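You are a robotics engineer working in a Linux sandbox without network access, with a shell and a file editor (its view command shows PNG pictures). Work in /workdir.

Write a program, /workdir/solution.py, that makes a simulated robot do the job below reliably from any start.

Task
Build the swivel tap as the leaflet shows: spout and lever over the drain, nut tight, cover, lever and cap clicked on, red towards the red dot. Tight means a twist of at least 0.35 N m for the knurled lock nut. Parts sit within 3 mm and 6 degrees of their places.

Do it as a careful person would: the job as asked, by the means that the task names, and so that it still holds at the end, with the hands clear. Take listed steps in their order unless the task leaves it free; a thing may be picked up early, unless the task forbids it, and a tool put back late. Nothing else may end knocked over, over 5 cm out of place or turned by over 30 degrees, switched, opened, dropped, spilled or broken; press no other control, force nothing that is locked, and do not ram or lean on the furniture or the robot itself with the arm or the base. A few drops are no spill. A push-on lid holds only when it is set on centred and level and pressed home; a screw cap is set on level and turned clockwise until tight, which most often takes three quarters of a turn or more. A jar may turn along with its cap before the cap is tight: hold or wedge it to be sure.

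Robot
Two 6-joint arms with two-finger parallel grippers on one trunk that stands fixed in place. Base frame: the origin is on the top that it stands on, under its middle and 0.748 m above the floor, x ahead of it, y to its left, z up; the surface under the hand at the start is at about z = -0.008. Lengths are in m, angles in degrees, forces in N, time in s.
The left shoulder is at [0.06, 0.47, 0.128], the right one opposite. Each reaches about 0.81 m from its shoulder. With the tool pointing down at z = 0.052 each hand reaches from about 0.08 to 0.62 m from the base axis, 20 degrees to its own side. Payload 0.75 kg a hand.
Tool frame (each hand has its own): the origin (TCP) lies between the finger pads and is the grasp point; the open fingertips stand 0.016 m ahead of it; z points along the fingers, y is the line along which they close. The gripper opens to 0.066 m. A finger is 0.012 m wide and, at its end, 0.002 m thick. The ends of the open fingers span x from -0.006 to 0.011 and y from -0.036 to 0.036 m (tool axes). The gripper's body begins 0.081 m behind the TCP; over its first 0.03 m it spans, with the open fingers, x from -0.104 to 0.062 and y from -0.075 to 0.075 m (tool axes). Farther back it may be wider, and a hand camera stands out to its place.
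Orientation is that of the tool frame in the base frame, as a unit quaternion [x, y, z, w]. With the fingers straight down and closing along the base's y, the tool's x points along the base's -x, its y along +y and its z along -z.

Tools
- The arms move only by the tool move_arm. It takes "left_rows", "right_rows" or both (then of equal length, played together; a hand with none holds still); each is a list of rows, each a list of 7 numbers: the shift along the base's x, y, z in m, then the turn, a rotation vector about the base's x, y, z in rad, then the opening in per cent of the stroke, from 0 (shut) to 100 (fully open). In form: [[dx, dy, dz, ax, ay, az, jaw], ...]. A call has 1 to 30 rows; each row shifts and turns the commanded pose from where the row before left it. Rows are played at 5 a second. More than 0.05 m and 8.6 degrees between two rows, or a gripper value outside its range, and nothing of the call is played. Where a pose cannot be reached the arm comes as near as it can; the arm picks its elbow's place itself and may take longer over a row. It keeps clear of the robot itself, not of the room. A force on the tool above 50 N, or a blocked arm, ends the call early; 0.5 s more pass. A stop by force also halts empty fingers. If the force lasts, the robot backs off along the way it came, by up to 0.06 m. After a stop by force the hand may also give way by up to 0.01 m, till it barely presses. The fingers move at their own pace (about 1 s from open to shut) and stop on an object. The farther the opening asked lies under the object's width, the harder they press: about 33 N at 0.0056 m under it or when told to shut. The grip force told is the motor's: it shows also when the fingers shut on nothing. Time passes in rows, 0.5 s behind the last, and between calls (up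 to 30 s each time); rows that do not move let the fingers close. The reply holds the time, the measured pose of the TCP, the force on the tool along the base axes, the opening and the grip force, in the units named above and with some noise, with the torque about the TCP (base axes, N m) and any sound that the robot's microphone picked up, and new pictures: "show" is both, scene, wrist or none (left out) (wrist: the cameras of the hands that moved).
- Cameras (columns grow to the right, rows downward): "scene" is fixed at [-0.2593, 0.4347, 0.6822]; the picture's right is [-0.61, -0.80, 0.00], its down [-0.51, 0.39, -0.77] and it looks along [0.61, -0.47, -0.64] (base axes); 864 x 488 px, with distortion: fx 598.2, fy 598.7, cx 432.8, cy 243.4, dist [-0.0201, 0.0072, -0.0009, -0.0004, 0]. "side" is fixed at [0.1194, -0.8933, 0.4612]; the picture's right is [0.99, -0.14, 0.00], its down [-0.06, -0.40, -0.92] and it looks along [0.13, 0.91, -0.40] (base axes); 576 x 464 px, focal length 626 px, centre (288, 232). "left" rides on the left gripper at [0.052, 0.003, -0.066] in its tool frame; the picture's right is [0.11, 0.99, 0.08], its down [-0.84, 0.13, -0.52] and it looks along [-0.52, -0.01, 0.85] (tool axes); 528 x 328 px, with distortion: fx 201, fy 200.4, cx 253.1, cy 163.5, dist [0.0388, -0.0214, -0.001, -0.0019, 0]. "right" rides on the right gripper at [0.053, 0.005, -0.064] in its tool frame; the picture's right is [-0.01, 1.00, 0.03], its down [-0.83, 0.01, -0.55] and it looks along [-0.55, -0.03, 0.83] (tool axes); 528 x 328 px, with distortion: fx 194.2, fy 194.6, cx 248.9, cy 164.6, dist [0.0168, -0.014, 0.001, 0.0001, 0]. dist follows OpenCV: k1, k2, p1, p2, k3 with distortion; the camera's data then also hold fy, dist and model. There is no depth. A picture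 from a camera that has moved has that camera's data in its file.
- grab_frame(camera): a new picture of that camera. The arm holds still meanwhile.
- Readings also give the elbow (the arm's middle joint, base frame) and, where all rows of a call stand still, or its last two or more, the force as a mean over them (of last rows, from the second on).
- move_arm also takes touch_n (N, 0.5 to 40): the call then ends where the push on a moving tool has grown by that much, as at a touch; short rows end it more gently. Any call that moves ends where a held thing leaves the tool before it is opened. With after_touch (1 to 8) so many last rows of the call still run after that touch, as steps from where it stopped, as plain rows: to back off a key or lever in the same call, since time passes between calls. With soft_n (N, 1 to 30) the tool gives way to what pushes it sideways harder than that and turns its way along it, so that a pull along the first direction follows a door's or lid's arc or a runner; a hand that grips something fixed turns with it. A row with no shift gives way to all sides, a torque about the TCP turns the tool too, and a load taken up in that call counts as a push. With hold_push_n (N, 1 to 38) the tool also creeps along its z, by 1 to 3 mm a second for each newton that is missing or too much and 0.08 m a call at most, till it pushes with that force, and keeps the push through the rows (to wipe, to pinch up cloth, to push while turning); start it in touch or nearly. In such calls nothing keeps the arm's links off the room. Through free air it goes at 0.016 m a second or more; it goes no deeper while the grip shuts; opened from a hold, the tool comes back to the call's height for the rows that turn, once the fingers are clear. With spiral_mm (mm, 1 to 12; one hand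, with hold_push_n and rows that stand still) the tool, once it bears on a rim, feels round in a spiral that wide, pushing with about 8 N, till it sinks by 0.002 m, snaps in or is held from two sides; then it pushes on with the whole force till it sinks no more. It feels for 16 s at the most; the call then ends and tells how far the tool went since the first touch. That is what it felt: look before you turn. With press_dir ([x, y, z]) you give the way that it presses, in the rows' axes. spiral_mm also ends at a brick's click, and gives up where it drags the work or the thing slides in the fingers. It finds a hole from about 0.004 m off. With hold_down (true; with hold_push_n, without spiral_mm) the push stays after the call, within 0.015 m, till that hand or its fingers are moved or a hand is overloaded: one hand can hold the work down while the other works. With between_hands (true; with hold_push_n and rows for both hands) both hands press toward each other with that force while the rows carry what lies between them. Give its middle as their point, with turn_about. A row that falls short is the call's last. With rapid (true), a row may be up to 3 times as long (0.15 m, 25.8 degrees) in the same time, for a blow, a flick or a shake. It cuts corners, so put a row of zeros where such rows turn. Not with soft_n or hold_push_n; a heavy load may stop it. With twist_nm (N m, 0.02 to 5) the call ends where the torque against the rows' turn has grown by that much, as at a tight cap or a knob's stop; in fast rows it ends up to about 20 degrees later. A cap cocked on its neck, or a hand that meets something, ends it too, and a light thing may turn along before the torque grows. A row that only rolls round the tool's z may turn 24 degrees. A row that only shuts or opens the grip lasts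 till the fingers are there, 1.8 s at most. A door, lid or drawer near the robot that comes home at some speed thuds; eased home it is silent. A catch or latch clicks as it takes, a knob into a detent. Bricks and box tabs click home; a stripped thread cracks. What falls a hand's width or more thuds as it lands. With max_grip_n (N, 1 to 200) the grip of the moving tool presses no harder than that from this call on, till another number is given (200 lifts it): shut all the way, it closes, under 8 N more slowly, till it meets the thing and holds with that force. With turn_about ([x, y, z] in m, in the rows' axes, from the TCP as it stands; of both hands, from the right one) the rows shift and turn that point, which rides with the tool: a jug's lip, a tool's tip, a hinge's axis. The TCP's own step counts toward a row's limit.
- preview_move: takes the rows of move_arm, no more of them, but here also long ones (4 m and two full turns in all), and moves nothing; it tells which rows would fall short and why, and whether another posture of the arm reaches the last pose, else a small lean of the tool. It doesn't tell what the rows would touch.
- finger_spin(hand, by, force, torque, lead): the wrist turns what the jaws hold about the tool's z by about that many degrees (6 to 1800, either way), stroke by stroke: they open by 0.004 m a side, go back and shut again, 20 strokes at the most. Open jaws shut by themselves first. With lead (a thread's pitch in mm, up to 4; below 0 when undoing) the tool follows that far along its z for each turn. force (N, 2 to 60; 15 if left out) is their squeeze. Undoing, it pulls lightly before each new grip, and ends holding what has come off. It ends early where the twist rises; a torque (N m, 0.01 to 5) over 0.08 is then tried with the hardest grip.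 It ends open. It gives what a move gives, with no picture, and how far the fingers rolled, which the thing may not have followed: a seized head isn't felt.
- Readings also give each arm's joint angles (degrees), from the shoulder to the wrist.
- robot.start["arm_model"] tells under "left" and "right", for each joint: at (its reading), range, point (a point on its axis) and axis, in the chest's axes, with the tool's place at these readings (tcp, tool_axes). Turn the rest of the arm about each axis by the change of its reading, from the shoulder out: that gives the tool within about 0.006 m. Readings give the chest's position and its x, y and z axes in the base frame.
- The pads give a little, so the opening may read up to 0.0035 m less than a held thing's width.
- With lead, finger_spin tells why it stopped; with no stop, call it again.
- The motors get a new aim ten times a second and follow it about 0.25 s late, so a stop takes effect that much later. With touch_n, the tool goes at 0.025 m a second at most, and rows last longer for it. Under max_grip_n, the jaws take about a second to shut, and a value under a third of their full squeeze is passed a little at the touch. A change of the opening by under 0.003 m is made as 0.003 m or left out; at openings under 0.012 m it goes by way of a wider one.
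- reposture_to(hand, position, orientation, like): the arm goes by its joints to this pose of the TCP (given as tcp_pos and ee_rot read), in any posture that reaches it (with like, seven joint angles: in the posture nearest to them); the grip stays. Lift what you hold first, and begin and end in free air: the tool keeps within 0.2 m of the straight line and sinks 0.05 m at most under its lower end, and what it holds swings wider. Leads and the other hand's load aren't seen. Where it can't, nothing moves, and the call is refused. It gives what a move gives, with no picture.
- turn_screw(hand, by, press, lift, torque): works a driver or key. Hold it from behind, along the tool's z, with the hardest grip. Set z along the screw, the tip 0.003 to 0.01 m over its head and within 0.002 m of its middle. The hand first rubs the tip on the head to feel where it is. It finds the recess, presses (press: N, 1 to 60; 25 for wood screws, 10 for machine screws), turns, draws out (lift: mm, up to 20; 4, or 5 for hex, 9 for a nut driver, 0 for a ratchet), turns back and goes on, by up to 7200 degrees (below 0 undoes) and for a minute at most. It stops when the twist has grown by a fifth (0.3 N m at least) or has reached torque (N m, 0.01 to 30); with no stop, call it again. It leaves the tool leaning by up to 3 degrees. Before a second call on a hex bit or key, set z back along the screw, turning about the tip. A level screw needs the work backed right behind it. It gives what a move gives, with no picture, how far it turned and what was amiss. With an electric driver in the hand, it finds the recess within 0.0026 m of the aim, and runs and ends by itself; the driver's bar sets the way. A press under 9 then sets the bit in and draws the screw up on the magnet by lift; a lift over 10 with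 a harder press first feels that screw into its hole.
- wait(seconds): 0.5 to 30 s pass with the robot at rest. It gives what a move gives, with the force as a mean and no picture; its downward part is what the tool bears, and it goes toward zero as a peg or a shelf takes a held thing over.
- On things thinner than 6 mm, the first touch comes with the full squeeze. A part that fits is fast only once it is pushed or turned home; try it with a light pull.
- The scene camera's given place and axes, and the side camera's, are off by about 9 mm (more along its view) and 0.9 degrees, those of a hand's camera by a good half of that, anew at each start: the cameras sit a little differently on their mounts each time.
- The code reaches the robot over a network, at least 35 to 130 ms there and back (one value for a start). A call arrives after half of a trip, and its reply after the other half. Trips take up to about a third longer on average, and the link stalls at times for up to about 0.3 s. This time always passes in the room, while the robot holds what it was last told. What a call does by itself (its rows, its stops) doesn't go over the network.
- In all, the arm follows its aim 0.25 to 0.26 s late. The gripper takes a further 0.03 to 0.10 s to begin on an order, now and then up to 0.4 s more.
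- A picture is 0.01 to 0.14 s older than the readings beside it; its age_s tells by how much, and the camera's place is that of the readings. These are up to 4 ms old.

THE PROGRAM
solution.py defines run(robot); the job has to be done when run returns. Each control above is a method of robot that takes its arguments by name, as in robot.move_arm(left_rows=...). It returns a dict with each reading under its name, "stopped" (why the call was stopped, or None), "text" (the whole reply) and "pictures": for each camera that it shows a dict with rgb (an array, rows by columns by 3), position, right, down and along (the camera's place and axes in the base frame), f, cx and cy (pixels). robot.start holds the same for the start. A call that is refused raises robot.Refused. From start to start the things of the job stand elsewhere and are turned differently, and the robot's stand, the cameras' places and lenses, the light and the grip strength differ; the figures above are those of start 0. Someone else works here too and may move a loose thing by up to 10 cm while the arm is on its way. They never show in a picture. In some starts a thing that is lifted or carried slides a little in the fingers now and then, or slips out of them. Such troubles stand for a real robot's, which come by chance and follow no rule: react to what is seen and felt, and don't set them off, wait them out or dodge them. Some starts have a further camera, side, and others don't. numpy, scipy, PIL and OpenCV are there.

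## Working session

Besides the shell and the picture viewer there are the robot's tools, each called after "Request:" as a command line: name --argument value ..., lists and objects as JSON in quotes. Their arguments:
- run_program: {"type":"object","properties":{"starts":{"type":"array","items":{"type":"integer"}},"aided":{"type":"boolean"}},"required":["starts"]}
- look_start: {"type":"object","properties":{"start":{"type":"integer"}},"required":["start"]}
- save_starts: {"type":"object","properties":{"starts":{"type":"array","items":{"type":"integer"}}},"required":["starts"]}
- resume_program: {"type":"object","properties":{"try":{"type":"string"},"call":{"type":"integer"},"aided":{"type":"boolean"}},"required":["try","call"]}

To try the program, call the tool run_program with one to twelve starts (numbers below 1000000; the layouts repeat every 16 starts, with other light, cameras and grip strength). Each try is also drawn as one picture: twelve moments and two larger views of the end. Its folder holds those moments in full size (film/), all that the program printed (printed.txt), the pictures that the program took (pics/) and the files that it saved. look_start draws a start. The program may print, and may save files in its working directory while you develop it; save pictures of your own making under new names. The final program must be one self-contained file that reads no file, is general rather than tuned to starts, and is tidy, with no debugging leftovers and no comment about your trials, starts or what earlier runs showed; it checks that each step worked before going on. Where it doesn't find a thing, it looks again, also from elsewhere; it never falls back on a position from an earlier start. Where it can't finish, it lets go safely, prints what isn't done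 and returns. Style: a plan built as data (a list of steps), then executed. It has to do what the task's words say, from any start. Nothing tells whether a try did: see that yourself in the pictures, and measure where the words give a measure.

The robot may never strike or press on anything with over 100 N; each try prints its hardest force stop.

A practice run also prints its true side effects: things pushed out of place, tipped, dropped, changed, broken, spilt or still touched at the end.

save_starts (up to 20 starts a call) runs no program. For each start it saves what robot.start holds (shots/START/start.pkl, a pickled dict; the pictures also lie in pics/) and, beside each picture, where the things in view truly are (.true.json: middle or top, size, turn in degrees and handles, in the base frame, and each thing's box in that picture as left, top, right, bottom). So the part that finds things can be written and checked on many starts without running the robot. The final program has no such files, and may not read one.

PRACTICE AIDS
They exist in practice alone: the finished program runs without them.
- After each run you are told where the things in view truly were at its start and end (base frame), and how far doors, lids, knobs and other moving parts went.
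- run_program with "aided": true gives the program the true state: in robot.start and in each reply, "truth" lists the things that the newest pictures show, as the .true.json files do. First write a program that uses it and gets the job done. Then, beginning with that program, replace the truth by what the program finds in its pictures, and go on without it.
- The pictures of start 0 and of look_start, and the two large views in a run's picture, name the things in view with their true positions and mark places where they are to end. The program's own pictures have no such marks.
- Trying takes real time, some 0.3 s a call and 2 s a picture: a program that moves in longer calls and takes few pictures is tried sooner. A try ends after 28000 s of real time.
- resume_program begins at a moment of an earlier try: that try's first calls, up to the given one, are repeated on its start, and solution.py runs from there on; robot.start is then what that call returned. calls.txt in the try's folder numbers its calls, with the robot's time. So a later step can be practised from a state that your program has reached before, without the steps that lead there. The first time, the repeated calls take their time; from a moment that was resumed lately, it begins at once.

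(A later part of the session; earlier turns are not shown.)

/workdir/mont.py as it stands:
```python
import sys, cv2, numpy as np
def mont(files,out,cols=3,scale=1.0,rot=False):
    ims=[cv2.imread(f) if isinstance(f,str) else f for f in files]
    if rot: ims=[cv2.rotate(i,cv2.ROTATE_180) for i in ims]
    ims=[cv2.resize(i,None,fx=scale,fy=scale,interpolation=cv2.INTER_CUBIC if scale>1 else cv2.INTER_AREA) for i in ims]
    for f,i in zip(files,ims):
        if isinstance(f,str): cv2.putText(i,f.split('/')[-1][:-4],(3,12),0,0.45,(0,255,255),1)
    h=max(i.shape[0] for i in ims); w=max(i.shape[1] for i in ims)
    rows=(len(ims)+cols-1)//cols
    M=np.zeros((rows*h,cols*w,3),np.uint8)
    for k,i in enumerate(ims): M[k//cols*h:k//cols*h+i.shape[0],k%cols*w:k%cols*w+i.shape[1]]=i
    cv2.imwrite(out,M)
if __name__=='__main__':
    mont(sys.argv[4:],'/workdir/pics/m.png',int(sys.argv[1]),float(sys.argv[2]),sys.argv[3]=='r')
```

```bash
cd /workdir; cat src/40_arm.py src/60_cell.py src/70_grasps.py src/75_picking.py
```

```text
# ---------------------------------------------------------------- arms

UPPER_ARM, ELBOW_SET = np.hypot(0.3, 0.06), np.arctan2(0.06, 0.3)
FOREARM, HAND = 0.3, 0.1998
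JOINT_LOW = np.array([-170, -95, 30, -100, 12, -171]) * DEG
JOINT_HIGH = np.array([170, 67, 165, 100, 123, 171]) * DEG
FRICTION = np.array([0.33, 0.6, 0.38, 0.18, 0.1, 0.36]) * DEG  # how far a joint trails its aim
STICKING = np.array([0.24, 0.55, 0.22, 0.08, 0.03, 0.26]) * DEG  # the same for a small nudge
STIFFNESS = np.array([43.0, 265.0, 227.0, 78.0, 37.0, 10.0])  # N m a radian
STROKE = 0.066


class Blocked(Trouble):
    """A move ended early."""


def sag(joints):
    """How far gravity draws the joints from their aim."""
    upper, fore = np.sin(joints[1] + ELBOW_SET), np.sin(joints[1] + joints[2])
    return np.array([0, 1.1 * upper + 0.56 * fore, 0.5 * fore, 0, 0, 0]) * DEG


class Arm:
    """One arm. Joints are as its motors read them; tool poses are corrected by the calibration."""

    def __init__(self, robot, name):
        self.robot, self.name = robot, name
        start = robot.start
        self.shoulder = np.add(start["arm_model"][name]["point"][1], start["chest position"])
        self.offsets, self.shift = np.zeros(6), np.zeros(3)
        self.lead = np.zeros(6)  # how far the aim is ahead of each joint, within its friction
        self.jaw = 100.0
        self.load = None  # what it holds, with its pose in the tool frame
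        self.snapped = False
        self.gentle = False  # whether the squeeze is limited
        self.mishaps = []  # tool poses at which something went wrong
        self.take_in(start)
        self.told_mount = inverse(self.chain(self.joints)) @ View(start["pictures"][name]).pose
        self.mount = self.told_mount

    def chain(self, joints):
        waist = about_z(joints[0])
        upper = waist @ about_y(joints[1] + ELBOW_SET)
        fore = waist @ about_y(joints[1] + joints[2])
        hand = fore @ about_z(joints[3]) @ about_y(joints[4]) @ about_z(joints[5])
        reach = upper[:, 2] * UPPER_ARM + fore[:, 2] * FOREARM + hand[:, 2] * HAND
        return frame(self.shoulder + reach, hand)

    def unchain(self, pose):
        wrist = pose[:3, 3] - pose[:3, 2] * HAND - self.shoulder
        cosine = (wrist @ wrist - UPPER_ARM ** 2 - FOREARM ** 2) / (2 * UPPER_ARM * FOREARM)
        bend = np.arccos(np.clip(cosine, -1, 1))
        waist = np.arctan2(wrist[1], wrist[0])
        upper = (np.arctan2(length(wrist[:2]), wrist[2])
                 - np.arctan2(FOREARM * np.sin(bend), UPPER_ARM + FOREARM * np.cos(bend)))
        hand = (about_z(waist) @ about_y(upper + bend)).T @ pose[:3, :3]
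        return np.array([waist, upper - ELBOW_SET, bend + ELBOW_SET,
                         np.arctan2(hand[1, 2], hand[0, 2]), np.arccos(np.clip(hand[2, 2], -1, 1)),
                         np.arctan2(hand[2, 1], -hand[2, 0])])

    def tool_at(self, joints):
        return frame(self.shift) @ self.chain(joints + self.offsets)

    def joints_for(self, tool):
        joints = self.unchain(frame(-self.shift) @ tool) - self.offsets
        return np.r_[joints[:5], wrap(joints[5])]

    def room(self, tool):
        """How far the joints stay from their limits at that pose; below zero it is out of reach."""
        joints = self.joints_for(tool)
        return min((joints - JOINT_LOW).min(), (JOINT_HIGH - joints).min())

    def bearing(self, place):
        """Level axes whose x points from the shoulder toward place."""
        return about_z(np.arctan2(place[1] - self.shoulder[1], place[0] - self.shoulder[0]))

    def within_reach(self, tool):
        """That pose, with the fingers leaning outward as far as it takes to reach it."""
        lean_out = turn(-DEG * self.bearing(tool[:3, 3])[:, 1])
        for _ in range(25):
            if self.joints_for(tool)[2] < JOINT_LOW[2]:
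                tool = frame(tool[:3, 3], lean_out @ tool[:3, :3])
        return tool

    @property
    def tool(self):
        return self.tool_at(self.joints)

    @property
    def held(self):
        return self.load.at(self.tool @ self.load.pose)

    @property
    def fingers(self):
        return Thing(finger_blocks(self.width), self.tool, MM)

    def skin(self):
        """Points on the hand and on what it holds, in the tool frame."""
        loads = [self.load.world(self.load.shape.skin())] if self.load else []
        return np.vstack([hand_skin(self.width), *loads])

    def jacobian(self, point):
        """The motion of a pose that rides with the tool, for a turn of each joint."""
        here = self.tool @ point
        return np.stack([gap(here, self.tool_at(self.joints + nudge) @ point) / 1e-5
                         for nudge in 1e-5 * np.eye(6)], 1)

    def take_in(self, reply):
        def reading(key):
            return np.array(reply[f"{self.name}_{key}"], float)

        axes = Rotation.from_quat(reading("ee_rot")).as_matrix()
        self.joints = self.unchain(frame(reading("tcp_pos"), axes))
        self.width, self.squeeze = float(reading("width")), float(reading("finger_force"))
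        self.force, self.torque = reading("wrist_force"), reading("wrist_torque")
        return reply

    def call(self, control, **arguments):
        """Uses a control of the robot and listens for the snap of a part going home."""
        try:
            reply = control(**arguments)
        except self.robot.Refused as refusal:
            raise Trouble(f"the robot refused: {refusal}") from None
        self.snapped |= "snap" in reply["text"].partition("heard:")[2].partition("\n")[0]
        return reply

    def view_of(self, picture):
        view = View(picture)
        view.arm, view.width = self, self.width
        view.joints = self.joints = self.unchain(view.pose @ inverse(self.told_mount))
        self.correct(view)
        return view

    def correct(self, view):
        """Gives a view of this hand the pose and mask that the present calibration implies."""
        tool = self.tool_at(view.joints)
        view.pose = tool @ self.mount
        view.mask[3:-3, 3:-3] = 1
        view.mask_fingers(tool)

    def look(self):
        reply = self.call(self.robot.grab_frame, camera=self.name)
        return self.view_of(reply["pictures"][self.name])

    def send(self, steps, **options):
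        """Plays six-vector steps as rows."""
        rows = []
        for step in steps:
            pieces = int(max(length(step[:3]) / (49 * MM), length(step[3:]) / (8.5 * DEG))) + 1
            rows += [[*map(float, step / pieces), float(self.jaw)]] * pieces
        for first in range(0, len(rows), 30):
            chunk = {f"{self.name}_rows": rows[first:first + 30]}
            reply = self.take_in(self.call(self.robot.move_arm, **chunk, **options))
            if reply["stopped"]:
                self.lead = np.zeros(6)
                raise Blocked(reply["stopped"])
            if "robot's body" in reply["text"]:
                raise Blocked(f"the {self.name} arm would meet the robot itself")

    def aim_through(self, aims, **options):
        """Leads the motors' aim through these joint values, from where it is now."""
        poses = [self.chain(aim - sag(aim)) for aim in [self.joints + self.lead, *aims]]
        self.send([gap(a, b) for a, b in zip(poses, poses[1:])], **options)
        self.lead = aims[-1] - self.joints

    def follow(self, path, **options):
        """Follows joint values with the aim leading by the friction, then lets the joints rest."""
        aims, lead, last = [], self.lead.clip(-FRICTION, FRICTION), self.joints
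        for joints in path:
            lead = np.where(np.abs(joints - last) > 1e-5, np.sign(joints - last) * FRICTION, lead)
            aims.append(joints + lead)
            last = joints
        self.aim_through(aims + [aims[-1]] * 2 + [last], **options)
        self.lead = (0.3 * self.lead).clip(-FRICTION, FRICTION)

    def straight(self, start, goal, pace):
        """Joint values along a straight line of the tool, pace metres apart."""
        step = gap(start, goal)
        count = int(max(length(step[:3]) / pace, length(step[3:]) / (5 * DEG))) + 1
        poses = [between(start, goal, (row + 1) / count) for row in range(count)]
        if min(map(self.room, poses)) < min(self.room(start), 0) - 3 * DEG:
            raise Trouble(f"the {self.name} arm cannot reach {np.round(goal[:3, 3], 3)}")
        return [self.joints_for(pose) for pose in poses]

    def sweep(self, start, goal, pace):
        """Joint values along a straight line of the joints."""
        way = length(self.tool_at(goal)[:3, 3] - self.tool_at(start)[:3, 3])
        change = np.abs(goal - start)
        swing = change[[0, 3, 5]].sum() + abs((goal - start)[[1, 2, 4]].sum())
        count = int(max(way / pace, swing / (6 * DEG), change[:3].max() / (3.5 * DEG))) + 1
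        return list(np.linspace(start, goal, count + 1)[1:])

    def move(self, goal, pace=15 * MM, **options):
        self.follow(self.straight(self.tool, goal, pace), **options)

    def rise(self, height):
        self.move(self.within_reach(raised(self.tool, height)), 10 * MM)

    def settle(self, goal, tolerance, point=np.eye(4), tries=8):
        """Nudges the joints until a pose that rides with the tool is at goal."""
        wanted = self.joints_for(goal @ inverse(point))
        for _ in range(tries):
            rest = gap(self.tool @ point, goal) / tolerance
            propped = rest[2] < -1 and self.force[2] > 9
            if np.abs(rest).max() < 1 or propped:
                break
            miss = wanted - self.joints
            self.aim_through([wanted + STICKING * np.tanh(miss / (0.08 * DEG))] * 2 + [wanted])
            self.lead = (0.5 * self.lead).clip(-FRICTION, FRICTION)

    def guide(self, poses, point, forces, **options):
        """Leads a pose that rides with the tool through poses while it presses with forces."""
        path = np.array([self.joints_for(pose @ inverse(point)) for pose in poses])
        course = np.diff(path, axis=0, prepend=[self.joints])
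        strain = forces @ self.jacobian(point)[:3] / STIFFNESS
        self.aim_through(list(path + FRICTION * np.tanh(course / (0.05 * DEG)) + strain), **options)

    def ease(self):
        """Takes the push off."""
        self.aim_through(np.linspace(self.joints + self.lead, self.joints, 5)[1:])
        self.lead = self.lead.clip(-FRICTION, FRICTION)

    def set_jaw(self, width):
        """Moves the fingers to that width, with no limit on their squeeze."""
        self.jaw = float(np.clip(100 * width / STROKE, 0, 100))
        self.send(np.zeros((2, 6)), **({"max_grip_n": 200} if self.gentle else {}))
        self.gentle = False


# ---------------------------------------------------------------- the work place

DOWN = np.diag([-1.0, 1.0, -1.0])
SURVEY = [(0.30, 0.45, -90), (0.38, 0.30, 0), (0.26, 0.30, 0), (0.16, 0.30, -90),
          (0.13, 0.20, 0), (0.24, 0.18, -90)]  # x, y and heading of the left hand
PLATE_VIEWS = [(0, 40, 0, 0.40), (0, 20, 25, 0.31), (-70, 20, 0, 0.28), (-140, 25, 0, 0.28),
               (0, 10, 0, 0.27), (140, 25, 0, 0.28), (70, 20, 0, 0.28), (0, 20, -25, 0.31)]
WHOLE_TABLE = (-0.08, -0.62), (0.64, 0.62)


def hand_axes(arm, place, roll, outward=0.0, sideways=0.0):
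    """Fingers down over place, rolled and leaning with respect to the line from the shoulder."""
    return arm.bearing(place) @ turn([sideways, -outward, 0]) @ about_z(roll) @ DOWN


def viewpoint(arm, target, axes, distance):
    """The tool pose with these axes whose camera sees target past the fingertips."""
    sight = np.array([-0.2, 0.0, 0.98]) * distance
    return frame(target - axes @ (arm.mount[:3, 3] + sight), axes)


class Cell:
    """The arms and what is known of the things around them."""

    def __init__(self, robot):
        self.robot = robot
        self.arms = [Arm(robot, "left"), Arm(robot, "right")]
        self.stand = [Thing(POLE, frame(), MM)]
        self.stand += [Thing(ARM_FOOT, frame(arm.shoulder * [1, 1, 0]), MM) for arm in self.arms]
        self.plate = self.table = self.lost_at = None
        self.red_side = 1
        self.loose, self.built = [], []

    @property
    def things(self):
        return [self.plate, *self.built, *self.loose]

    @property
    def level(self):
        """The height of the table top."""
        return self.plate.position[2] - PLATE_THICKNESS * self.plate.unit

    def clearance(self, points, but=()):
        """For each set of points, the gap to the nearest known thing."""
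        gaps = [thing.distance(points) for thing in self.things + self.stand if thing not in but]
        return np.min(gaps, 0).min(-1)

    def is_free(self, points):
        return not self.table or (self.clearance(points) > 20 * MM and np.maximum(
            self.table.distance(points), points[:, 2] - 0.22).min() > 0)

    def travel(self, arm, goal):
        """Takes the hand to goal: up as far as needed, across and down."""
        if not self.table:
            return arm.follow(arm.sweep(arm.joints, arm.joints_for(goal), 30 * MM))
        start, skin, best = arm.tool, arm.skin(), None
        for height in np.arange(0.09, 0.33, 0.035):
            ends = [arm.within_reach(raised(pose, max(height - pose[2, 3], 0)))
                    for pose in (start, goal)]
            if best and min(map(arm.room, ends)) < -5 * DEG:
                continue
            first, last = map(arm.joints_for, ends)
            path = arm.sweep(first, last, 30 * MM)
            points = np.array([to_world(arm.tool_at(joints), skin) for joints in [first, *path]])
            gaps = np.minimum(self.clearance(points), points[..., 2].min(1) - self.table.level)
            over = np.maximum(self.table.distance(points), points[..., 2] - 0.22).min(1)
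            lack = max(min(22 * MM, 0.8 * gaps[0], 0.8 * gaps[-1]) - gaps.min(), 8 * MM - gaps.min(),
                       min(0, over[0], over[-1]) - 15 * MM - over.min())
            if not best or lack < best[0]:
                best = lack, ends, path
            if lack <= 0:
                break
        _, ends, path = best
        arm.follow(arm.straight(start, ends[0], 20 * MM) + path
                   + arm.straight(ends[1], goal, 20 * MM))

    def park(self, arm):
        goal = frame((0.27, np.sign(arm.shoulder[1]) * 0.46, 0.28), DOWN)
        if length(gap(arm.tool, goal)[:3]) > 30 * MM:
            self.travel(arm, goal)

    def clear(self):
        """Takes both hands well away from the tap."""
        for arm in self.arms:
            self.travel(arm, frame((0.28, np.sign(arm.shoulder[1]) * 0.29, 0.29), DOWN))

    def other(self, arm):
        return self.arms[arm is self.arms[0]]

    def nearer_arm(self, place):
        return min(self.arms, key=lambda arm: length(arm.shoulder - place))

    def nearer_hand(self, place):
        return min(self.arms, key=lambda arm: length((arm.tool[:3, 3] - place)[:2]))

    def on_axis(self, height):
        """The pose on the tap's axis that many nominal millimetres over the plate."""
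        return raised(self.plate.pose, height * self.plate.unit)

    @property
    def top(self):
        """The height of the tap as built so far."""
        return max(thing.world(UP * thing.shape.height)[2] for thing in [self.plate, *self.built])

    def fixed_views(self):
        names = [name for name in ("scene", "side") if name in self.robot.start["pictures"]]
        return [View(self.robot.grab_frame(camera=name)["pictures"][name]) for name in names]

    def look_over(self, arm, stations):
        """Views of an arm's own half of the table."""
        side, views = np.sign(arm.shoulder[1]), []
        for x, y, yaw in stations:
            self.travel(arm, frame((x, side * y, 0.26), about_z(side * yaw * DEG) @ DOWN))
            views.append(arm.look())
        return views

    def look_at(self, arm, place, angles):
        """Views of one place from several sides."""
        views = []
        for roll, outward, sideways, distance in angles:
            for farther, more in itertools.product((0, 0.04, 0.08), range(0, 40, 5)):
                axes = hand_axes(arm, place, roll * DEG, (outward + more) * DEG, sideways * DEG)
                goal = viewpoint(arm, place, axes, distance + farther)
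                goal[2, 3] = max(goal[2, 3], 0.1 if self.table else 0.19)
                if arm.room(goal) > 3 * DEG and self.is_free(to_world(goal, arm.skin())):
                    self.travel(arm, goal)
                    views.append(arm.look())
                    break
        return views

    def survey(self):
        """Finds the plate, calibrates the arms on it and finds the parts."""
        for arm in self.arms:
            self.park(arm)
        fixed, views = self.fixed_views(), []
        calibration = Calibration(self.arms)
        for arm in self.arms:
            own = self.look_over(arm, SURVEY)
            calibration.add_fingers(arm, own)
            for view in own:
                arm.correct(view)
            if not calibration.plate:
                calibration.plate = next((found[0].thing for found in map(find_plate, fixed + own) if found), None)
            if not calibration.plate:
                raise Trouble("the plate with the tap's body is not in view")
            views += own + self.look_at(arm, calibration.plate.world([-50, 0, 0]) * [1, 1, 0], PLATE_VIEWS)
            self.park(arm)
        sides = []
        for view in views:
            if found := find_plate(view):
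                calibration.add_plate(view, found[0])
                sides.append(found[1])
        calibration.solve()
        self.plate, self.red_side = calibration.plate, np.sign(sum(sides))
        for view in views:
            view.arm.correct(view)
        self.take_stock(views, WHOLE_TABLE)
        self.table = Table(views, self.level, self.things)

    def take_stock(self, views, area):
        """Adds those parts of the kit that are missing and show in the views."""
        pool, chart = Pool(views), Chart(*area, 2 * MM)
        for least, shape in itertools.product((0.35, 0.25), KIT):
            if [thing.shape for thing in self.things].count(shape) < KIT.count(shape):
                found = pool.candidates(shape, chart, self.level, self.plate.unit,
                                        self.things + self.stand)
                merit, part = best_of(found)
                trace("stock", shape.name, float(merit), part and truth_of(part))
                if merit > least:
                    self.loose.append(part)


# ---------------------------------------------------------------- choosing grasps

YAWS = np.arange(24) * 15 * DEG
PITCHES = np.arange(-4, 5) * 10 * DEG
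PAD = np.array([3.0, 0.0, 16.0]) * MM  # the middle of the fingertips in the tool frame
RELAY_COST = 6.0
UNGRIPPED = {SPOUT: Tube(31, 0, 40), LEVER: LEVER.solids[-1]}  # what the open fingers keep off


def hold_on(part, yaw, pitch):
    """The tool's pose in the frame of a part that it holds."""
    axes = about_z(yaw) @ about_y(pitch) @ DOWN
    tips = np.array([-part.shape.grip.out, 0, part.shape.grip.tips]) * part.unit
    return frame(tips + UP * 5 * MM * abs(np.sin(pitch)) - axes @ PAD, axes)


def opening_for(width):
    return min(width + 16 * MM, STROKE)


def grasp_costs(cell, arm, part, lift, but=()):
    """For each yaw and pitch, how ill it suits to hold part where it is and lift higher."""
    tools = [part.pose @ hold_on(part, *grasp) for grasp in itertools.product(YAWS, PITCHES)]
    rooms = np.array([min(arm.room(tool), arm.room(raised(tool, lift))) for tool in tools])
    costs = np.full(len(tools), np.inf)
    aslant = np.repeat(np.abs(np.sin(YAWS)) > 0.1, len(PITCHES)) & (part.shape.grip.out > 0)
    within = np.flatnonzero((rooms > 2 * DEG) & ~aslant)
    if len(within):
        skin = hand_skin(opening_for(part.shape.grip.width * part.unit))
        points = np.array([to_world(tools[index], skin) for index in within])
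        gaps = np.minimum(cell.clearance(points, but), cell.clearance(points + UP * lift, but))
        gaps = np.minimum(gaps, points[:, skin[:, 2] < -0.05, 2].min(1) - cell.table.level)
        if part.shape in UNGRIPPED:
            own = UNGRIPPED[part.shape].distance(part.local(points))
            gaps = np.minimum(gaps, own.min(1) * part.unit)
        crowding = (20 * MM - cell.table.distance(points).min(1)).clip(0) / (15 * MM)
        costs[within] = np.where(gaps > 1 * MM, (8 * MM / gaps.clip(MM)) ** 2, np.inf) + crowding
        costs[within] += 6 * DEG / rooms[within]
    for mishap, index in itertools.product(arm.mishaps, within):
        costs[index] += 5 * np.exp(-length(gap(mishap, tools[index]) / spread(70, 40)) ** 2)
    return costs.reshape(len(YAWS), -1) + (PITCHES / np.where(PITCHES > 0, 13 * DEG, 18 * DEG)) ** 2


@dataclass
class Leg:
    """One carry by one arm: the hold and its width at the pick, and the part's pose at the end."""
    cost: float
    arm: Arm
    hold: np.ndarray
    width: float
    goal: np.ndarray


def best_leg(arm, part, goal, picking, placing):
    """The cheapest grasp by both tables. A round part may arrive turned in any way."""
    total = picking + (placing if part.shape.keyed else placing.min(0))
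    row, column = np.unravel_index(total.argmin(), total.shape)
    if not part.shape.keyed:
        goal = goal @ frame(axes=about_z(YAWS[placing[:, column].argmin()] - YAWS[row]))
    hold = hold_on(part, YAWS[row], PITCHES[column])
    return Leg(total[row, column], arm, hold, part.shape.grip.width * part.unit, goal)


def bare_spots(cell, part, anchors):
    """A few roomy places on the table that are near all the anchors."""
    spots = cell.table.spots
    gaps = np.minimum(cell.clearance(spots[:, None] + UP * 5 * MM, [part]), 0.09)
    merit = 2 * gaps - np.max([length(spots - anchor) for anchor in anchors], 0)
    merit[gaps < 45 * MM] = -np.inf
    for _ in range(6):
        if np.isfinite(merit.max()):
            spot = spots[merit.argmax()]
            merit[length(spots - spot) < 45 * MM] = -np.inf
            yield spot


def next_leg(cell, part, seat, lift):
    """The carry to the seat, or else to a place on the table from which the seat is reached.

    Gives the leg and whether it ends at the seat.
    """
    rise = part.shape.height * part.unit + 25 * MM
    picking = {arm: grasp_costs(cell, arm, part, rise, [part]) for arm in cell.arms}
    placing = {arm: grasp_costs(cell, arm, part.at(seat), lift, [part, *cell.built[-1:]])
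               for arm in cell.arms}
    direct = min((best_leg(arm, part, seat, picking[arm], placing[arm]) for arm in cell.arms),
                 key=lambda leg: leg.cost)
    best, least = direct, direct.cost
    floor = sum(min(costs.min() for costs in end.values()) for end in (picking, placing))
    spots = bare_spots(cell, part, [arm.shoulder for arm in cell.arms])
    for spot in spots if least > floor + RELAY_COST + 1 else ():
        there = {arm: grasp_costs(cell, arm, part.at(frame(spot)), rise, [part])
                 for arm in cell.arms}
        for index, yaw in enumerate(YAWS if part.shape.keyed else [0]):
            pose = frame(spot, about_z(yaw))
            skin = part.at(pose).skin()
            if min(cell.clearance(skin, [part]), cell.table.distance(skin).min()) < 15 * MM:
                continue
            turned = {arm: np.roll(costs, -index, 0) for arm, costs in there.items()}
            onward = min(best_leg(arm, part, seat, turned[arm], placing[arm]).cost
                         for arm in cell.arms)
            for arm in cell.arms:
                leg = best_leg(arm, part, pose, picking[arm], turned[arm])
                if leg.cost + onward + RELAY_COST < least:
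                    best, least = leg, leg.cost + onward + RELAY_COST
    if not np.isfinite(least):
        raise Trouble(f"no arm can bring the {part.shape.name} from where it lies")
    return best, best is direct


# ---------------------------------------------------------------- picking and placing

WIDE = (8, 6, 4, 2.5, 1.5)
HELD = spread((2, 0.5, 1.5), 0.1)  # the freedom of a part that sits firm between the fingers
SLIPPED = spread((4, 0.5, 4), (0.2, 8, 0.2))


def measure(cell, view, part):
    """Refines where a resting part is. Upright, its height is known better than it is seen."""
    others = [thing for thing in cell.things if thing is not part]
    freedom = STANDING if part.upright else spread(3, 2)
    fit = fit_edges([view], part, freedom, WIDE, others, frame(part.position))
    if part.shape is CAP and part.upright:
        fit = fit_edges([view], turned_to_red([view], fit.thing), freedom, WIDE[2:], others)
    trace("measure", part, fit)
    if fit.share < (0.45 if part.upright else 0.3):
        cell.loose.remove(part)
        cell.lost_at = part.position
        raise Trouble(f"the {part.shape.name} is not where it was seen")
    sight = fit.thing.world(UP * 0.8 * part.shape.height) - view.eye
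    rise = (part.position - fit.thing.position)[2] if part.upright else 0
    part.pose = frame(sight * rise / sight[2]) @ fit.thing.pose


def check_load(cell, arm, views):
    """Refines how the held part sits, allowing for a slip where the pictures call for one."""
    if arm.width < 0.6 * arm.load.shape.grip.width * arm.load.unit:
        raise Trouble(f"the {arm.load.shape.name} is not between the fingers")
    held, others = arm.held, [*cell.things, arm.fingers]
    pivot = arm.tool @ frame(PAD * [1, 1, 0.8])
    own_views = [view for view in views if view.arm is arm]

    def fitted(pose, freedom):
        thing = fit_edges(views, held.at(pose), freedom, WIDE, others, pivot).thing
        thing = turned_to_red(own_views, thing) if held.shape is CAP else thing
        return fit_edges(views, thing, spread(0.3, (0, 0, 5 * held.shape.keyed)), WIDE[2:], others)

    fit = fitted(held.pose, HELD)
    own = fit_edges(own_views, held, HELD, WIDE, others, pivot)
    trace("  own", held, own)
    if own.share < 0.6 or fit.share < 0.45:
        slips = [pivot @ frame((0, 0, slide), about_y(swing * DEG)) @ inverse(pivot) @ held.pose
                 for slide in (0, 5 * MM) for swing in (0, -10, 10, -22, 22)]
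        slipped = max((fitted(pose, SLIPPED) for pose in slips), key=lambda fit: fit.share)
        trace("  firm", held, fit)
        fit = slipped if slipped.share > fit.share + 0.12 else fit
    trace("load", held, fit, arm)
    if fit.share < 0.35:
        raise Trouble(f"the {arm.load.shape.name} does not sit well between the fingers")
    arm.load.pose = inverse(arm.tool) @ fit.thing.pose


def pick(cell, part, leg):
    arm = leg.arm
    top = part.skin()[:, 2].max()
    above = top - to_world(part.pose @ leg.hold, PAD)[2] + 6 * MM
    cell.park(cell.other(arm))
    cell.travel(arm, raised(part.pose @ leg.hold, above + 24 * MM))
    measure(cell, arm.look(), part)
    arm.jaw = 100 * opening_for(leg.width) / STROKE
    arm.move(raised(part.pose @ leg.hold, above))
    measure(cell, arm.look(), part)
    goal = part.pose @ leg.hold
    arm.settle(raised(goal, above), spread((1.5, 1.5, 3), 1.5))
    arm.move(raised(goal, 1 * MM), 6 * MM)
    arm.settle(goal, spread((1, 1, 0.7), 1))
    if gap(goal, arm.tool)[2] > 4.5 * MM:
        raise Trouble(f"the fingers do not get down beside the {part.shape.name}")
    arm.set_jaw(0)
    trace("closed", gap(goal, arm.tool), arm)
    arm.load = part.at(inverse(arm.tool) @ part.pose)
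    arm.load.pose[1, 3] += to_local(leg.hold, [0, 0, 0])[1] - arm.load.position[1]
    cell.loose.remove(part)
    arm.rise(25 * MM)
    if arm.width < 0.6 * leg.width:
        raise Trouble(f"the fingers have missed the {part.shape.name}")


def let_go(arm, rise):
    """Opens the fingers and draws them up. Gives the part as it was left."""
    part, arm.load = arm.held, None
    arm.set_jaw(opening_for(arm.width))
    arm.rise(rise)
    arm.jaw = 100.0
    return part


def lower(cell, arm, goal):
    """Carries the held part to that pose on the table."""
    cell.travel(arm, raised(goal, 25 * MM) @ inverse(arm.load.pose))
    with suppress(Trouble):
        check_load(cell, arm, [arm.look()])
    arm.move(raised(goal, 5 * MM) @ inverse(arm.load.pose), 6 * MM)
    arm.guide([raised(goal, height * MM) for height in (3, 1, 0, -1)], arm.load.pose, -UP)
    arm.ease()


def put_down(cell, arm, goal):
    lower(cell, arm, goal)
    cell.loose.insert(0, let_go(arm, 50 * MM).at(goal))
```

```bash
cd /workdir; cat src/30_vision.py src/57_finding.py; cat dev/off.py dev/t41.py
```

```text
# ---------------------------------------------------------------- pictures

class View:
    """A picture with its lens, the camera's pose and a mask of the pixels free of fingers."""

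    def __init__(self, picture):
        self.rgb = np.asarray(picture["rgb"])[..., :3].astype(np.float32)
        self.focal = np.array([picture["f"], picture.get("fy", picture["f"])])
        self.centre = np.array([picture["cx"], picture["cy"]])
        self.distortion = np.array(picture.get("dist", np.zeros(5)), float)
        axes = np.array([picture["right"], picture["down"], picture["along"]]).T
        self.pose = frame(picture["position"], turn(turn_of(axes)))
        self.mask = np.zeros(self.rgb.shape[:2], np.uint8)
        self.mask[3:-3, 3:-3] = 1
        self.arm = self.joints = self.width = None

    @property
    def eye(self):
        return self.pose[:3, 3]

    def project(self, points):
        """Pixels of base-frame points; what lies far out of view lands far off the picture."""
        local = to_local(self.pose, points)
        depth = np.maximum(local[..., 2], 0.1 * length(local) + 1e-9)
        x, y = local[..., 0] / depth, local[..., 1] / depth
        k1, k2, p1, p2, k3 = self.distortion
        square = np.minimum(x * x + y * y, 3.0)
        gain = 1 + square * (k1 + square * (k2 + square * k3))
        bent = np.stack([x * gain + 2 * p1 * x * y + p2 * (square + 2 * x * x),
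                         y * gain + p1 * (square + 2 * y * y) + 2 * p2 * x * y], -1)
        return bent * self.focal + self.centre

    def shows(self, pixels):
        rows, columns = self.mask.shape
        index = np.round(pixels).astype(int)
        return self.mask[index[..., 1].clip(0, rows - 1), index[..., 0].clip(0, columns - 1)] > 0

    def sample(self, pixels, image=None, method=cv2.INTER_LINEAR):
        """Values of the picture, or of an image of its size, at a table of pixels."""
        image = self.rgb if image is None else image
        return cv2.remap(image, pixels.astype(np.float32), None, method,
                         borderMode=cv2.BORDER_REPLICATE)

    def colours(self, points):
        return self.sample(self.project(points)[None])[0]

    def mask_fingers(self, tool):
        for outline in finger_outlines(self.width):
            polygon = np.round(self.project(to_world(tool, outline))).astype(np.int32)
            cv2.fillPoly(self.mask, [polygon], 0)
            cv2.polylines(self.mask, [polygon], True, 0, 5)

    def outline(self, thing, others=()):
        """Points, pixels and picture normals of the edges of thing that should show here."""
        points, tangents = thing.edges(self.eye, others)
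        pixels = self.project(points)
        along = self.project(points + tangents * 0.1 * MM) - pixels
        normals = along[:, ::-1] * [1, -1] / (length(along)[:, None] + 1e-12)
        shown = self.shows(pixels)
        return points[shown], pixels[shown], normals[shown]

    def nearest_edges(self, pixels, normals, reach):
        """Offset along each normal to the likeliest colour edge, and that edge's contrast."""
        offsets = np.arange(-reach - 1.5, reach + 1.6, 0.5)
        across = pixels[:, None] + normals[:, None] * offsets[:, None]
        along = (normals[:, ::-1] * [-1, 1])[:, None]
        profile = sum(self.sample(across + side * along, method=cv2.INTER_CUBIC)
                      for side in (-1, 0, 1)) / 3
        slope = length(profile[:, 4:] + profile[:, 3:-1] - profile[:, 1:-3] - profile[:, :-4]) / 3
        before, here, after, offsets = slope[:, :-2], slope[:, 1:-1], slope[:, 2:], offsets[3:-3]
        merit = here * (here >= before) * (here >= after) * np.exp(-(offsets / reach) ** 2)
        best = np.arange(len(pixels)), merit.argmax(1)
        bend = np.minimum(before[best] - 2 * here[best] + after[best], -1e-6)
        fine = (0.25 * (before[best] - after[best]) / bend).clip(-0.5, 0.5)
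        return offsets[best[1]] + fine, here[best] * (merit[best] > 0)


@dataclass
class Fit:
    """A thing fitted to pictures. The covariance is that of a step in the pivot's frame."""
    thing: Thing
    covariance: np.ndarray
    matched: int
    shown: int

    @property
    def share(self):
        return self.matched / max(self.shown, 1)


def fit_edges(views, thing, freedom, reaches=(4, 2.5, 1.5), others=(), pivot=None):
    """Moves thing until its edges lie on those of the pictures.

    freedom is the expected size of the step, axis by axis, in the frame of the pivot.
    """
    pivot = thing.pose if pivot is None else pivot
    relative = inverse(pivot) @ thing.pose
    prior = np.diag(np.maximum(freedom, 1e-7) ** -2.0)
    step, information, matched, shown = np.zeros(6), prior, 0, 0
    for reach in reaches:
        slopes, misses, shown = [np.zeros((0, 6))], [np.zeros(0)], 0
        for view in views:
            points, pixels, normals = view.outline(thing, others)
            if not len(points):
                continue
            shown += len(points)
            offsets, contrast = view.nearest_edges(pixels, normals, reach)
            moved = view.project(points[:, None] + 1e-5 * pivot[:3, :3].T) - pixels[:, None]
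            pull = (moved * normals[:, None]).sum(2) / 1e-5
            lever = to_local(pivot, points) - step[:3]
            slopes.append(np.hstack([pull, np.cross(lever, pull)])[contrast > 4])
            misses.append(offsets[contrast > 4])
        slopes, misses = np.vstack(slopes), np.concatenate(misses)
        change = np.zeros(6)
        for softness in reach * np.array([1, 0.6, 0.4, 0.25, 0.25]):
            weights = 1 / (softness ** 2 + (misses - slopes @ change) ** 2)
            information = slopes.T * weights @ slopes + prior
            change = np.linalg.solve(information, slopes.T * weights @ misses - prior @ step)
        step = step + change
        thing = thing.at(pivot @ step_pose(step) @ relative)
        matched = int((np.abs(misses - slopes @ change) < 0.7).sum())
    return Fit(thing, np.linalg.inv(information), matched, shown)


def edge_field(rgb, blur=1.0):
    """For each pixel the direction of its edge, as a doubled angle, weighted by its clearness."""
    smooth = cv2.GaussianBlur(rgb, (0, 0), 0.8)
    gx, gy = cv2.Sobel(smooth, -1, 1, 0) / 8, cv2.Sobel(smooth, -1, 0, 1) / 8
    xx, yy, xy = (gx * gx).sum(2), (gy * gy).sum(2), (gx * gy).sum(2)
    field = np.dstack([xx - yy, 2 * xy]) / (xx + yy + 40)[..., None]
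    return cv2.GaussianBlur(field, (0, 0), blur)


def doubled(normals):
    x, y = normals[..., 0], normals[..., 1]
    return np.stack([x * x - y * y, 2 * x * y], -1)


def fit_mount(views, mount):
    """The camera's pose in the tool frame, from where the fingers show in its pictures."""
    fingers = Thing(finger_shape(views[0].width), inverse(mount), MM)
    copies = []
    for view in views:
        copy = View.__new__(View)
        vars(copy).update(vars(view), pose=np.eye(4), mask=np.pad(view.mask[3:-3, 3:-3] | 1, 3))
        copies.append(copy)
    first = copies[0]
    light = cv2.GaussianBlur(np.mean([np.log(v.rgb.max(2) + 20) for v in views], 0), (0, 0), 1.5)
    edges = fingers.shape.edges[0][::3]
    points = fingers.world(edges[:, :3])
    pixels = first.project(points)
    along = first.project(fingers.world(edges[:, :3] + 0.1 * edges[:, 3:])) - pixels
    normals = along[:, ::-1] * [1, -1] / length(along)[:, None]
    middles = np.outer(np.sign(edges[:, 1]), [0, views[0].width / 2 / MM + 6, 0]) + [4, 0, -10]
    normals *= np.sign(((pixels - first.project(fingers.world(middles))) * normals).sum(1))[:, None]
    shifts = lattice(*[np.arange(-21, 21.1, 1.5) * MM] * 3)
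    pixels = first.project(points + shifts[:, None])
    contrast = (first.sample(pixels + 3 * normals, light)
                - first.sample(pixels - 3 * normals, light))
    best = (np.tanh(2 * contrast) * first.shows(pixels)).sum(1).argmax()
    return fit_edges(copies, fingers.at(frame(shifts[best]) @ fingers.pose), spread(5, 0.5),
                     (6, 4, 2.5, 1.5), pivot=np.eye(4))


class Chart:
    """A level grid on which pictures are laid out as seen from above."""

    def __init__(self, low, high, pitch):
        self.low, self.pitch = np.array(low, float), pitch
        axes = [np.arange(a, b, pitch) for a, b in zip(low, high)]
        self.places = np.stack(np.meshgrid(*axes), -1)

    def points(self, height):
        return np.dstack([self.places, np.full(self.places.shape[:2], height)])

    def lay_out(self, view, height):
        pixels = view.project(self.points(height))
        return view.sample(pixels), view.shows(pixels)

    def peaks(self, score, count, apart):
        """The best cells of score, as (value, place), no two of them near each other."""
        score, found = score.copy(), []
        for _ in range(count):
            cell = np.unravel_index(score.argmax(), score.shape)
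            found.append((score[cell], self.places[cell]))
            score[length(self.places - self.places[cell]) < apart] = -np.inf
        return found


def spot_strength(image, radius):
    """How far a disc of that radius stands out from its ground on every side."""
    inner = cv2.GaussianBlur(image, (0, 0), radius / 2.5)
    size = int(1.9 * radius)
    ring = cv2.circle(np.zeros((2 * size + 1,) * 2, np.uint8), (size, size), size, 1)
    return inner - cv2.dilate(inner, ring) * 0.5 - cv2.filter2D(inner, -1, ring / ring.sum()) * 0.5


def find_plate(view, unit=MM):
    """Looks for the two dots and the drain; gives the plate's fit and the red dot's side."""
    chart = Chart((0.0, -0.4), (0.65, 0.45), 2 * MM)
    rgb, shown = chart.lay_out(view, 0.0)
    red, green, blue = np.log(rgb + 10).transpose(2, 0, 1)
    reds = chart.peaks(spot_strength(red - green, 4.5) * shown, 5, 20 * MM)
    blues = chart.peaks(spot_strength(blue - red, 4.5) * shown, 5, 20 * MM)
    drains = chart.peaks(spot_strength(-green, 8) * shown, 12, 30 * MM)
    best = None
    for (_, one), (_, other), (_, drain) in itertools.product(reds, blues, drains):
        ahead, across = (one + other) / 2 - drain, one - other
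        if not (0.07 < length(ahead) < 0.13 and 0.075 < length(across) < 0.125
                and abs(ahead @ across) < 0.2 * length(ahead) * length(across)):
            continue
        side = np.sign(ahead[0] * across[1] - ahead[1] * across[0])
        axes = about_z(np.arctan2(ahead[1], ahead[0]))
        plate = Thing(PLATE, frame(np.r_[drain, 0] - axes @ DRAIN * unit, axes), unit)
        marks = np.array([DOT * [1, side, 1], DOT * [1, -side, 1], DRAIN])
        seen = view.project(np.c_[[one, other, drain], np.zeros(3)])

        def misses(step):
            pixels = view.project(plate.at(plate.pose @ step_pose(step)).world(marks))
            return np.r_[(pixels - seen).ravel(), step / spread(50, (3, 3, 10))]

        plate = plate.at(plate.pose @ step_pose(least_squares(misses, np.zeros(6)).x))
        fit = fit_edges([view], plate, spread(20, 4), (7, 5, 4, 2.5, 1.5))
        if fit.share > 0.6 and fit.matched > 120 and (not best or fit.matched > best[0].matched):
            best = fit, side
    return best


# ---------------------------------------------------------------- finding parts

# A tint is how much lighter, warmer and more purple than the table a surface looks.
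TINT_AXES = np.float32([[1 / 3, 1 / 3, 1 / 3], [1, 0, -1], [0.5, -1, 0.5]])
BARE, BLACK, HOLE = (-0.05, 0, 0), (-0.7, 0.22, 0), (-1.15, 0.22, 0)
CHROME, WHITE, BRASS = (-0.12, 0.45, 0), (0.1, 0.43, 0), (-0.25, 1.05, -0.17)
RED, BLUE, BRASS_HOLE = (-0.4, 1.0, 0.3), (-0.3, -0.3, 0.25), (-1.15, 0.55, -0.07)


@dataclass
class Look:
    """A part from above: circles of these radii at one height, and patches with their tints."""
    height: float
    radii: list
    patches: list


LOOKS = {
    RING: Look(7.7, [27, 21], [(arc(24, 7.7), BLACK), (arc(5, 0), BARE)]),
    SPOUT: Look(40, [26.8, 21], [(arc(24, 40), CHROME), (arc(12, 40), HOLE),
                                 (mirrored(line((-35, 10, 35.8), (-125, 10, 35.8), 9)), CHROME)]),
    CARTRIDGE: Look(34.2, [15.1], [(arc(10, 34.2), WHITE), (arc(2, 58), BRASS),
                                   (line((-17.5, -2, 27), (-17.5, 2, 27)), RED)]),
    NUT: Look(15, [22.6, 10.75], [(arc(17, 15), BRASS), (arc(6, 15), BRASS_HOLE)]),
    COVER: Look(24.4, [11], [(arc(17, 24.4), CHROME), (arc(6, 24.4), HOLE)]),
    LEVER: Look(22, [22.9], [(arc(12, 22), CHROME), (arc(1, 25), BRASS),
                           (mirrored(line((-30, 8, 21), (-82, 8, 21), 6)), CHROME)]),
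    CAP: Look(8.2, [9.45], [(arc(3, 9, 0, 5), RED), (arc(3, 9, 0, -5), BLUE)]),
}


def best_of(found):
    """The best of several (merit, part)."""
    return max(found, key=lambda each: each[0], default=(0, None))


def likeness(tints, wanted):
    tolerance = [0.35, 0.1, 0.06] + np.abs(wanted) * [0, 0.25, 0.3]
    misses = (tints.clip([-1.3, -0.35, -0.2], [0.3, 1.1, 0.35]) - wanted) / tolerance
    return 1 / (1 + (misses ** 2).sum(-1) / 3)


def circle_strength(field, radius):
    """For each cell, how well the edge field agrees with a circle of that many cells around it."""
    steps = np.arange(-int(radius) - 3, int(radius) + 4)
    offsets = np.stack(np.meshgrid(steps, steps), -1)
    band = np.exp(-((length(offsets) - radius) / 0.8) ** 2)
    kernel = doubled(offsets) * (band / band.sum() / (length(offsets) ** 2 + 1e-9))[..., None]
    return sum(cv2.filter2D(field[..., axis], -1, kernel[..., axis]) for axis in (0, 1))


def pooled(views, points, read):
    """The mean of what is read from each view at a table of points."""
    total, weights = 0, 0.3
    for view in views:
        pixels = view.project(points)
        nearness = (view.eye - points)[..., 2].clip(0) / length(view.eye - points) ** 3
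        weight = np.float32(view.shows(pixels) * nearness)[..., None]
        total, weights = total + weight * read(view, pixels), weights + weight
    return total / weights


class Pool:
    """Pictures of the table taken together; at each point the nearest and steepest count most."""

    def __init__(self, views):
        self.views, self.tints = views, {}
        self.fields = {view: edge_field(view.rgb) for view in views}
        for view in views:
            tints = np.log(view.rgb + 10) @ TINT_AXES.T
            self.tints[view] = tints - np.median(tints[table_pixels(view) * view.mask > 0], 0)

    def tints_at(self, view, pixels):
        return view.sample(pixels, self.tints[view])

    def nearest(self, place):
        seeing = [view for view in self.views if view.shows(view.project(place))]
        return sorted(seeing, key=lambda view: length(view.eye - place))[:6]

    def tint_match(self, views, part, turns):
        """For each turn of the part, how well the tints agree with its look."""
        matches = []
        for patch, wanted in LOOKS[part.shape].patches:
            tints = pooled(views, part.world(patch[:, :3] @ turns), self.tints_at)
            matches.append(likeness(tints, wanted).mean(1))
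        return np.exp(np.log(matches).mean(0))

    def edge_match(self, views, part, turns):
        """For each turn of the part, how well the pictures' edges run along its own."""
        edges = np.vstack(part.shape.edges)
        onward = part.world((edges[:, :3] + 0.1 * edges[:, 3:]) @ turns)

        def agreement(view, pixels):
            along = view.project(onward) - pixels
            along /= length(along)[..., None] + 1e-12
            return -(view.sample(pixels, self.fields[view]) * doubled(along)).sum(2, keepdims=True)

        return pooled(views, part.world(edges[:, :3] @ turns), agreement).mean((1, 2))

    def candidates(self, shape, chart, level, unit, others):
        """Where a part may stand on that level clear of the others, as (merit, part)."""
        look = LOOKS[shape]
        field = pooled(self.views, chart.points(level + look.height * unit),
                       lambda view, pixels: edge_field(view.sample(pixels), 0.6))
        score = sum(circle_strength(field, radius * unit / chart.pitch) for radius in look.radii)
        for other in others:
            score[other.distance(chart.points(level + 7 * MM)) < 6 * MM] = 0
        turns = np.array([about_z(yaw * DEG) for yaw in range(0, 360, 2 if shape.keyed else 360)])
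        score[score < maximum_filter(score, 3)] = 0
        for _, place in chart.peaks(score, 24, 5 * MM):
            part = Thing(shape, frame((*place, level)), unit)
            views = self.nearest(part.world(UP * look.height))
            tinted = self.tint_match(views, part, turns) if views else np.zeros(1)
            if tinted.max() > 0.3:
                best = (tinted + 2 * self.edge_match(views, part, turns)).argmax()
                fit = fit_edges(views, part.at(frame(part.position, turns[best].T)),
                                spread((3, 3, 0), (0, 0, 4)), (3, 2, 1.5), others)
                yield fit.share * self.tint_match(views, fit.thing, turns[:1])[0], fit.thing


def turned_to_red(views, cap):
    """The cap, turned so that its red half is where the pictures show red."""
    ring = arc(5, 9.4, pitch=0.8)[:, :3]
    tints = pooled(views, cap.world(ring)[None], lambda view, pixels: np.log(view.sample(pixels) + 10))
    x, y, _ = (tints[0] @ TINT_AXES[1]) @ ring
    return cap.at(cap.pose @ frame(axes=about_z(np.arctan2(-x, y))))


import sys,pickle,glob,json,numpy as np,cv2
sys.path.insert(0,'/workdir'); sys.path.insert(0,'/workdir/dev')
from mont import mont
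from scipy.spatial.transform import Rotation as Rot
np.set_printoptions(precision=4,suppress=True,linewidth=200)
def pics(run):
    f=glob.glob(f'/workdir/runs/{run}*/log.pkl')[0]
    return [e[1] for e in pickle.load(open(f,'rb')) if e[0]=='pic']
def bgr(p): return np.ascontiguousarray(p['rgb'][:,:,::-1])
def KD(p): return np.array([[p['f'],0,p['cx']],[0,p.get('fy',p['f']),p['cy']],[0,0,1]]),np.array(p.get('dist',np.zeros(5)),float)
def pose(p): return np.array([p['right'],p['down'],p['along']]).T,np.array(p['position'])
class End(Exception): pass
class Replay:
    class Refused(Exception): pass
    def __init__(s,run): s.log=pickle.load(open(glob.glob(f'/workdir/runs/{run}/rec.pkl')[0],'rb')); s.start=s.log[0][2]; s.i=0
    def __getattr__(s,n):
        def f(**k):
            s.i+=1
            if s.i>=len(s.log) or s.log[s.i][0]!=n: raise End(f'diverged at {s.i}')
            return s.log[s.i][2]
        return f
def closeups(run):
    from core import View
    pp,unit,o=pickle.load(open(f'/workdir/runs/{run}/close.pkl','rb')); out=[]
    for n,P,d in o:
        v=View.__new__(View); vars(v).update(d); out.append((n,P,v))
    return pp,unit,out
def crop(v,p,rad,things=(),size=300,others=(),gam=0.8):
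    c=v.project(np.array(p)); r=rad*v.focal[0]/((np.array(p)-v.eye)@v.pose[:3,2]); k=size/(2*r)
    M=np.array([[k,0,size/2-k*c[0]],[0,k,size/2-k*c[1]]])
    if v.arm is not None: M=np.array([[-k,0,size/2+k*c[0]],[0,-k,size/2+k*c[1]]])
    im=cv2.warpAffine((255*(v.rgb[:,:,::-1]/255)**gam).astype(np.uint8),M,(size,size),flags=cv2.INTER_CUBIC)
    for t,col in zip(things,[(0,255,0),(0,255,255),(255,0,255),(255,255,0)]*5):
        for u in v.outline(t,[o for o in others if o is not t])[1]@M[:,:2].T+M[:,2]: cv2.circle(im,tuple(int(x) for x in u*16),12,col,-1,cv2.LINE_AA,4)
    return im
def load_cp(path):
    import core
    core.REC=None
    return core._U(open(path,'rb')).load()
def rec(run): return pickle.load(open(f'/workdir/runs/{run}/rec.pkl','rb'))
def view_at(cell,log,i):
    n,k,r=log[i]; name=k.get('camera') or list(r['pictures'])[0]
    import core
    if name in('scene','side'): return core.View(r['pictures'][name])
    a=cell.arms[name=='right']; j=i
    while f'{name}_width' not in log[j][2]: j-=1
    a.take_in(log[j][2]); return a.view_of(r['pictures'][name])
from off import *
from core import *
ims=[]
fs=sorted(glob.glob(f'../runs/{sys.argv[1]}/drop_*.pkl'),key=lambda f:(f.split('drop')[0],int(f.split('_')[-1][:-4])))
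for f in fs:
    cell,(shape,mode,place,views,t),n,_=load_cp(f); t0=time.time()
    if len(sys.argv)>2 and not any(k in shape.name for k in sys.argv[2:]): continue
    pool=Pool(views); chart=Chart(place[:2]-.18,place[:2]+.18,2*MM); pts=chart.points(cell.level+15*MM)
    allowed=(cell.table.distance(pts)>-25*MM)
    for o in cell.things+cell.stand: allowed&=o.distance(pts if o is cell.plate else pts-8*MM*UP)>3*MM
    part=Thing(shape,frame(),cell.plate.unit)
    P=rough_poses(pool,part,chart,[cell.level,cell.plate.position[2]],allowed); t1=time.time()
    F=[fit_fallen(pool,p,TUMBLED,cell.things) for p in P]; o=np.argsort([-x[0] for x in F]); b=F[o[0]][1]; c=b.skin().mean(0)
    el=[F[i][0] for i in o if length(F[i][1].skin().mean(0)-c)>.02]; fl=[(round(F[i][0],2),round(lean(F[i][1].pose)/DEG)) for i in o if length(F[i][1].skin().mean(0)-c)<.02 and F[i][1].pose[:3,2]@b.pose[:3,2]<.7]
    k=f.split("start")[1].replace("/drop","")[:-4]
    print(k,shape.name,'rank',o[0],'merit %.2f lean %.0f low %.1f'%(F[o[0]][0],lean(b.pose)/DEG,(b.skin()[:,2].min()-cell.level)/MM),'else',np.round(el[:1],2),'flip',fl[:1],'t %.0f'%(time.time()-t0),flush=True)
    if lean(b.pose)>10*DEG and os.environ.get('PLAN'):
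        t0=time.time()
        try: p,l=righting_leg(cell,b); print('      ',l.arm.name,'cost %.1f pick %.0f place %.0f tilt %.0f fall %.0f t%.0f'%(l.cost,180-lean(b.pose@l.hold)/DEG,180-lean(l.goal@l.hold)/DEG,lean(l.goal)/DEG,(b.at(l.goal).skin()[:,2].min()-cell.level)/MM,time.time()-t0),l.goal[:2,3])
        except Trouble as e: print('      ',e)
    v=max(views,key=lambda v:v.shows(v.project(b.skin())).sum())
    im=crop(v,c,0.09 if shape in(SPOUT,LEVER) else 0.05,[b],size=190); cv2.putText(im,f'{k} {lean(b.pose)/DEG:.0f}',(2,12),0,.4,(0,255,255)); ims.append(im)
mont(ims,'../pics/m.png',8)
```

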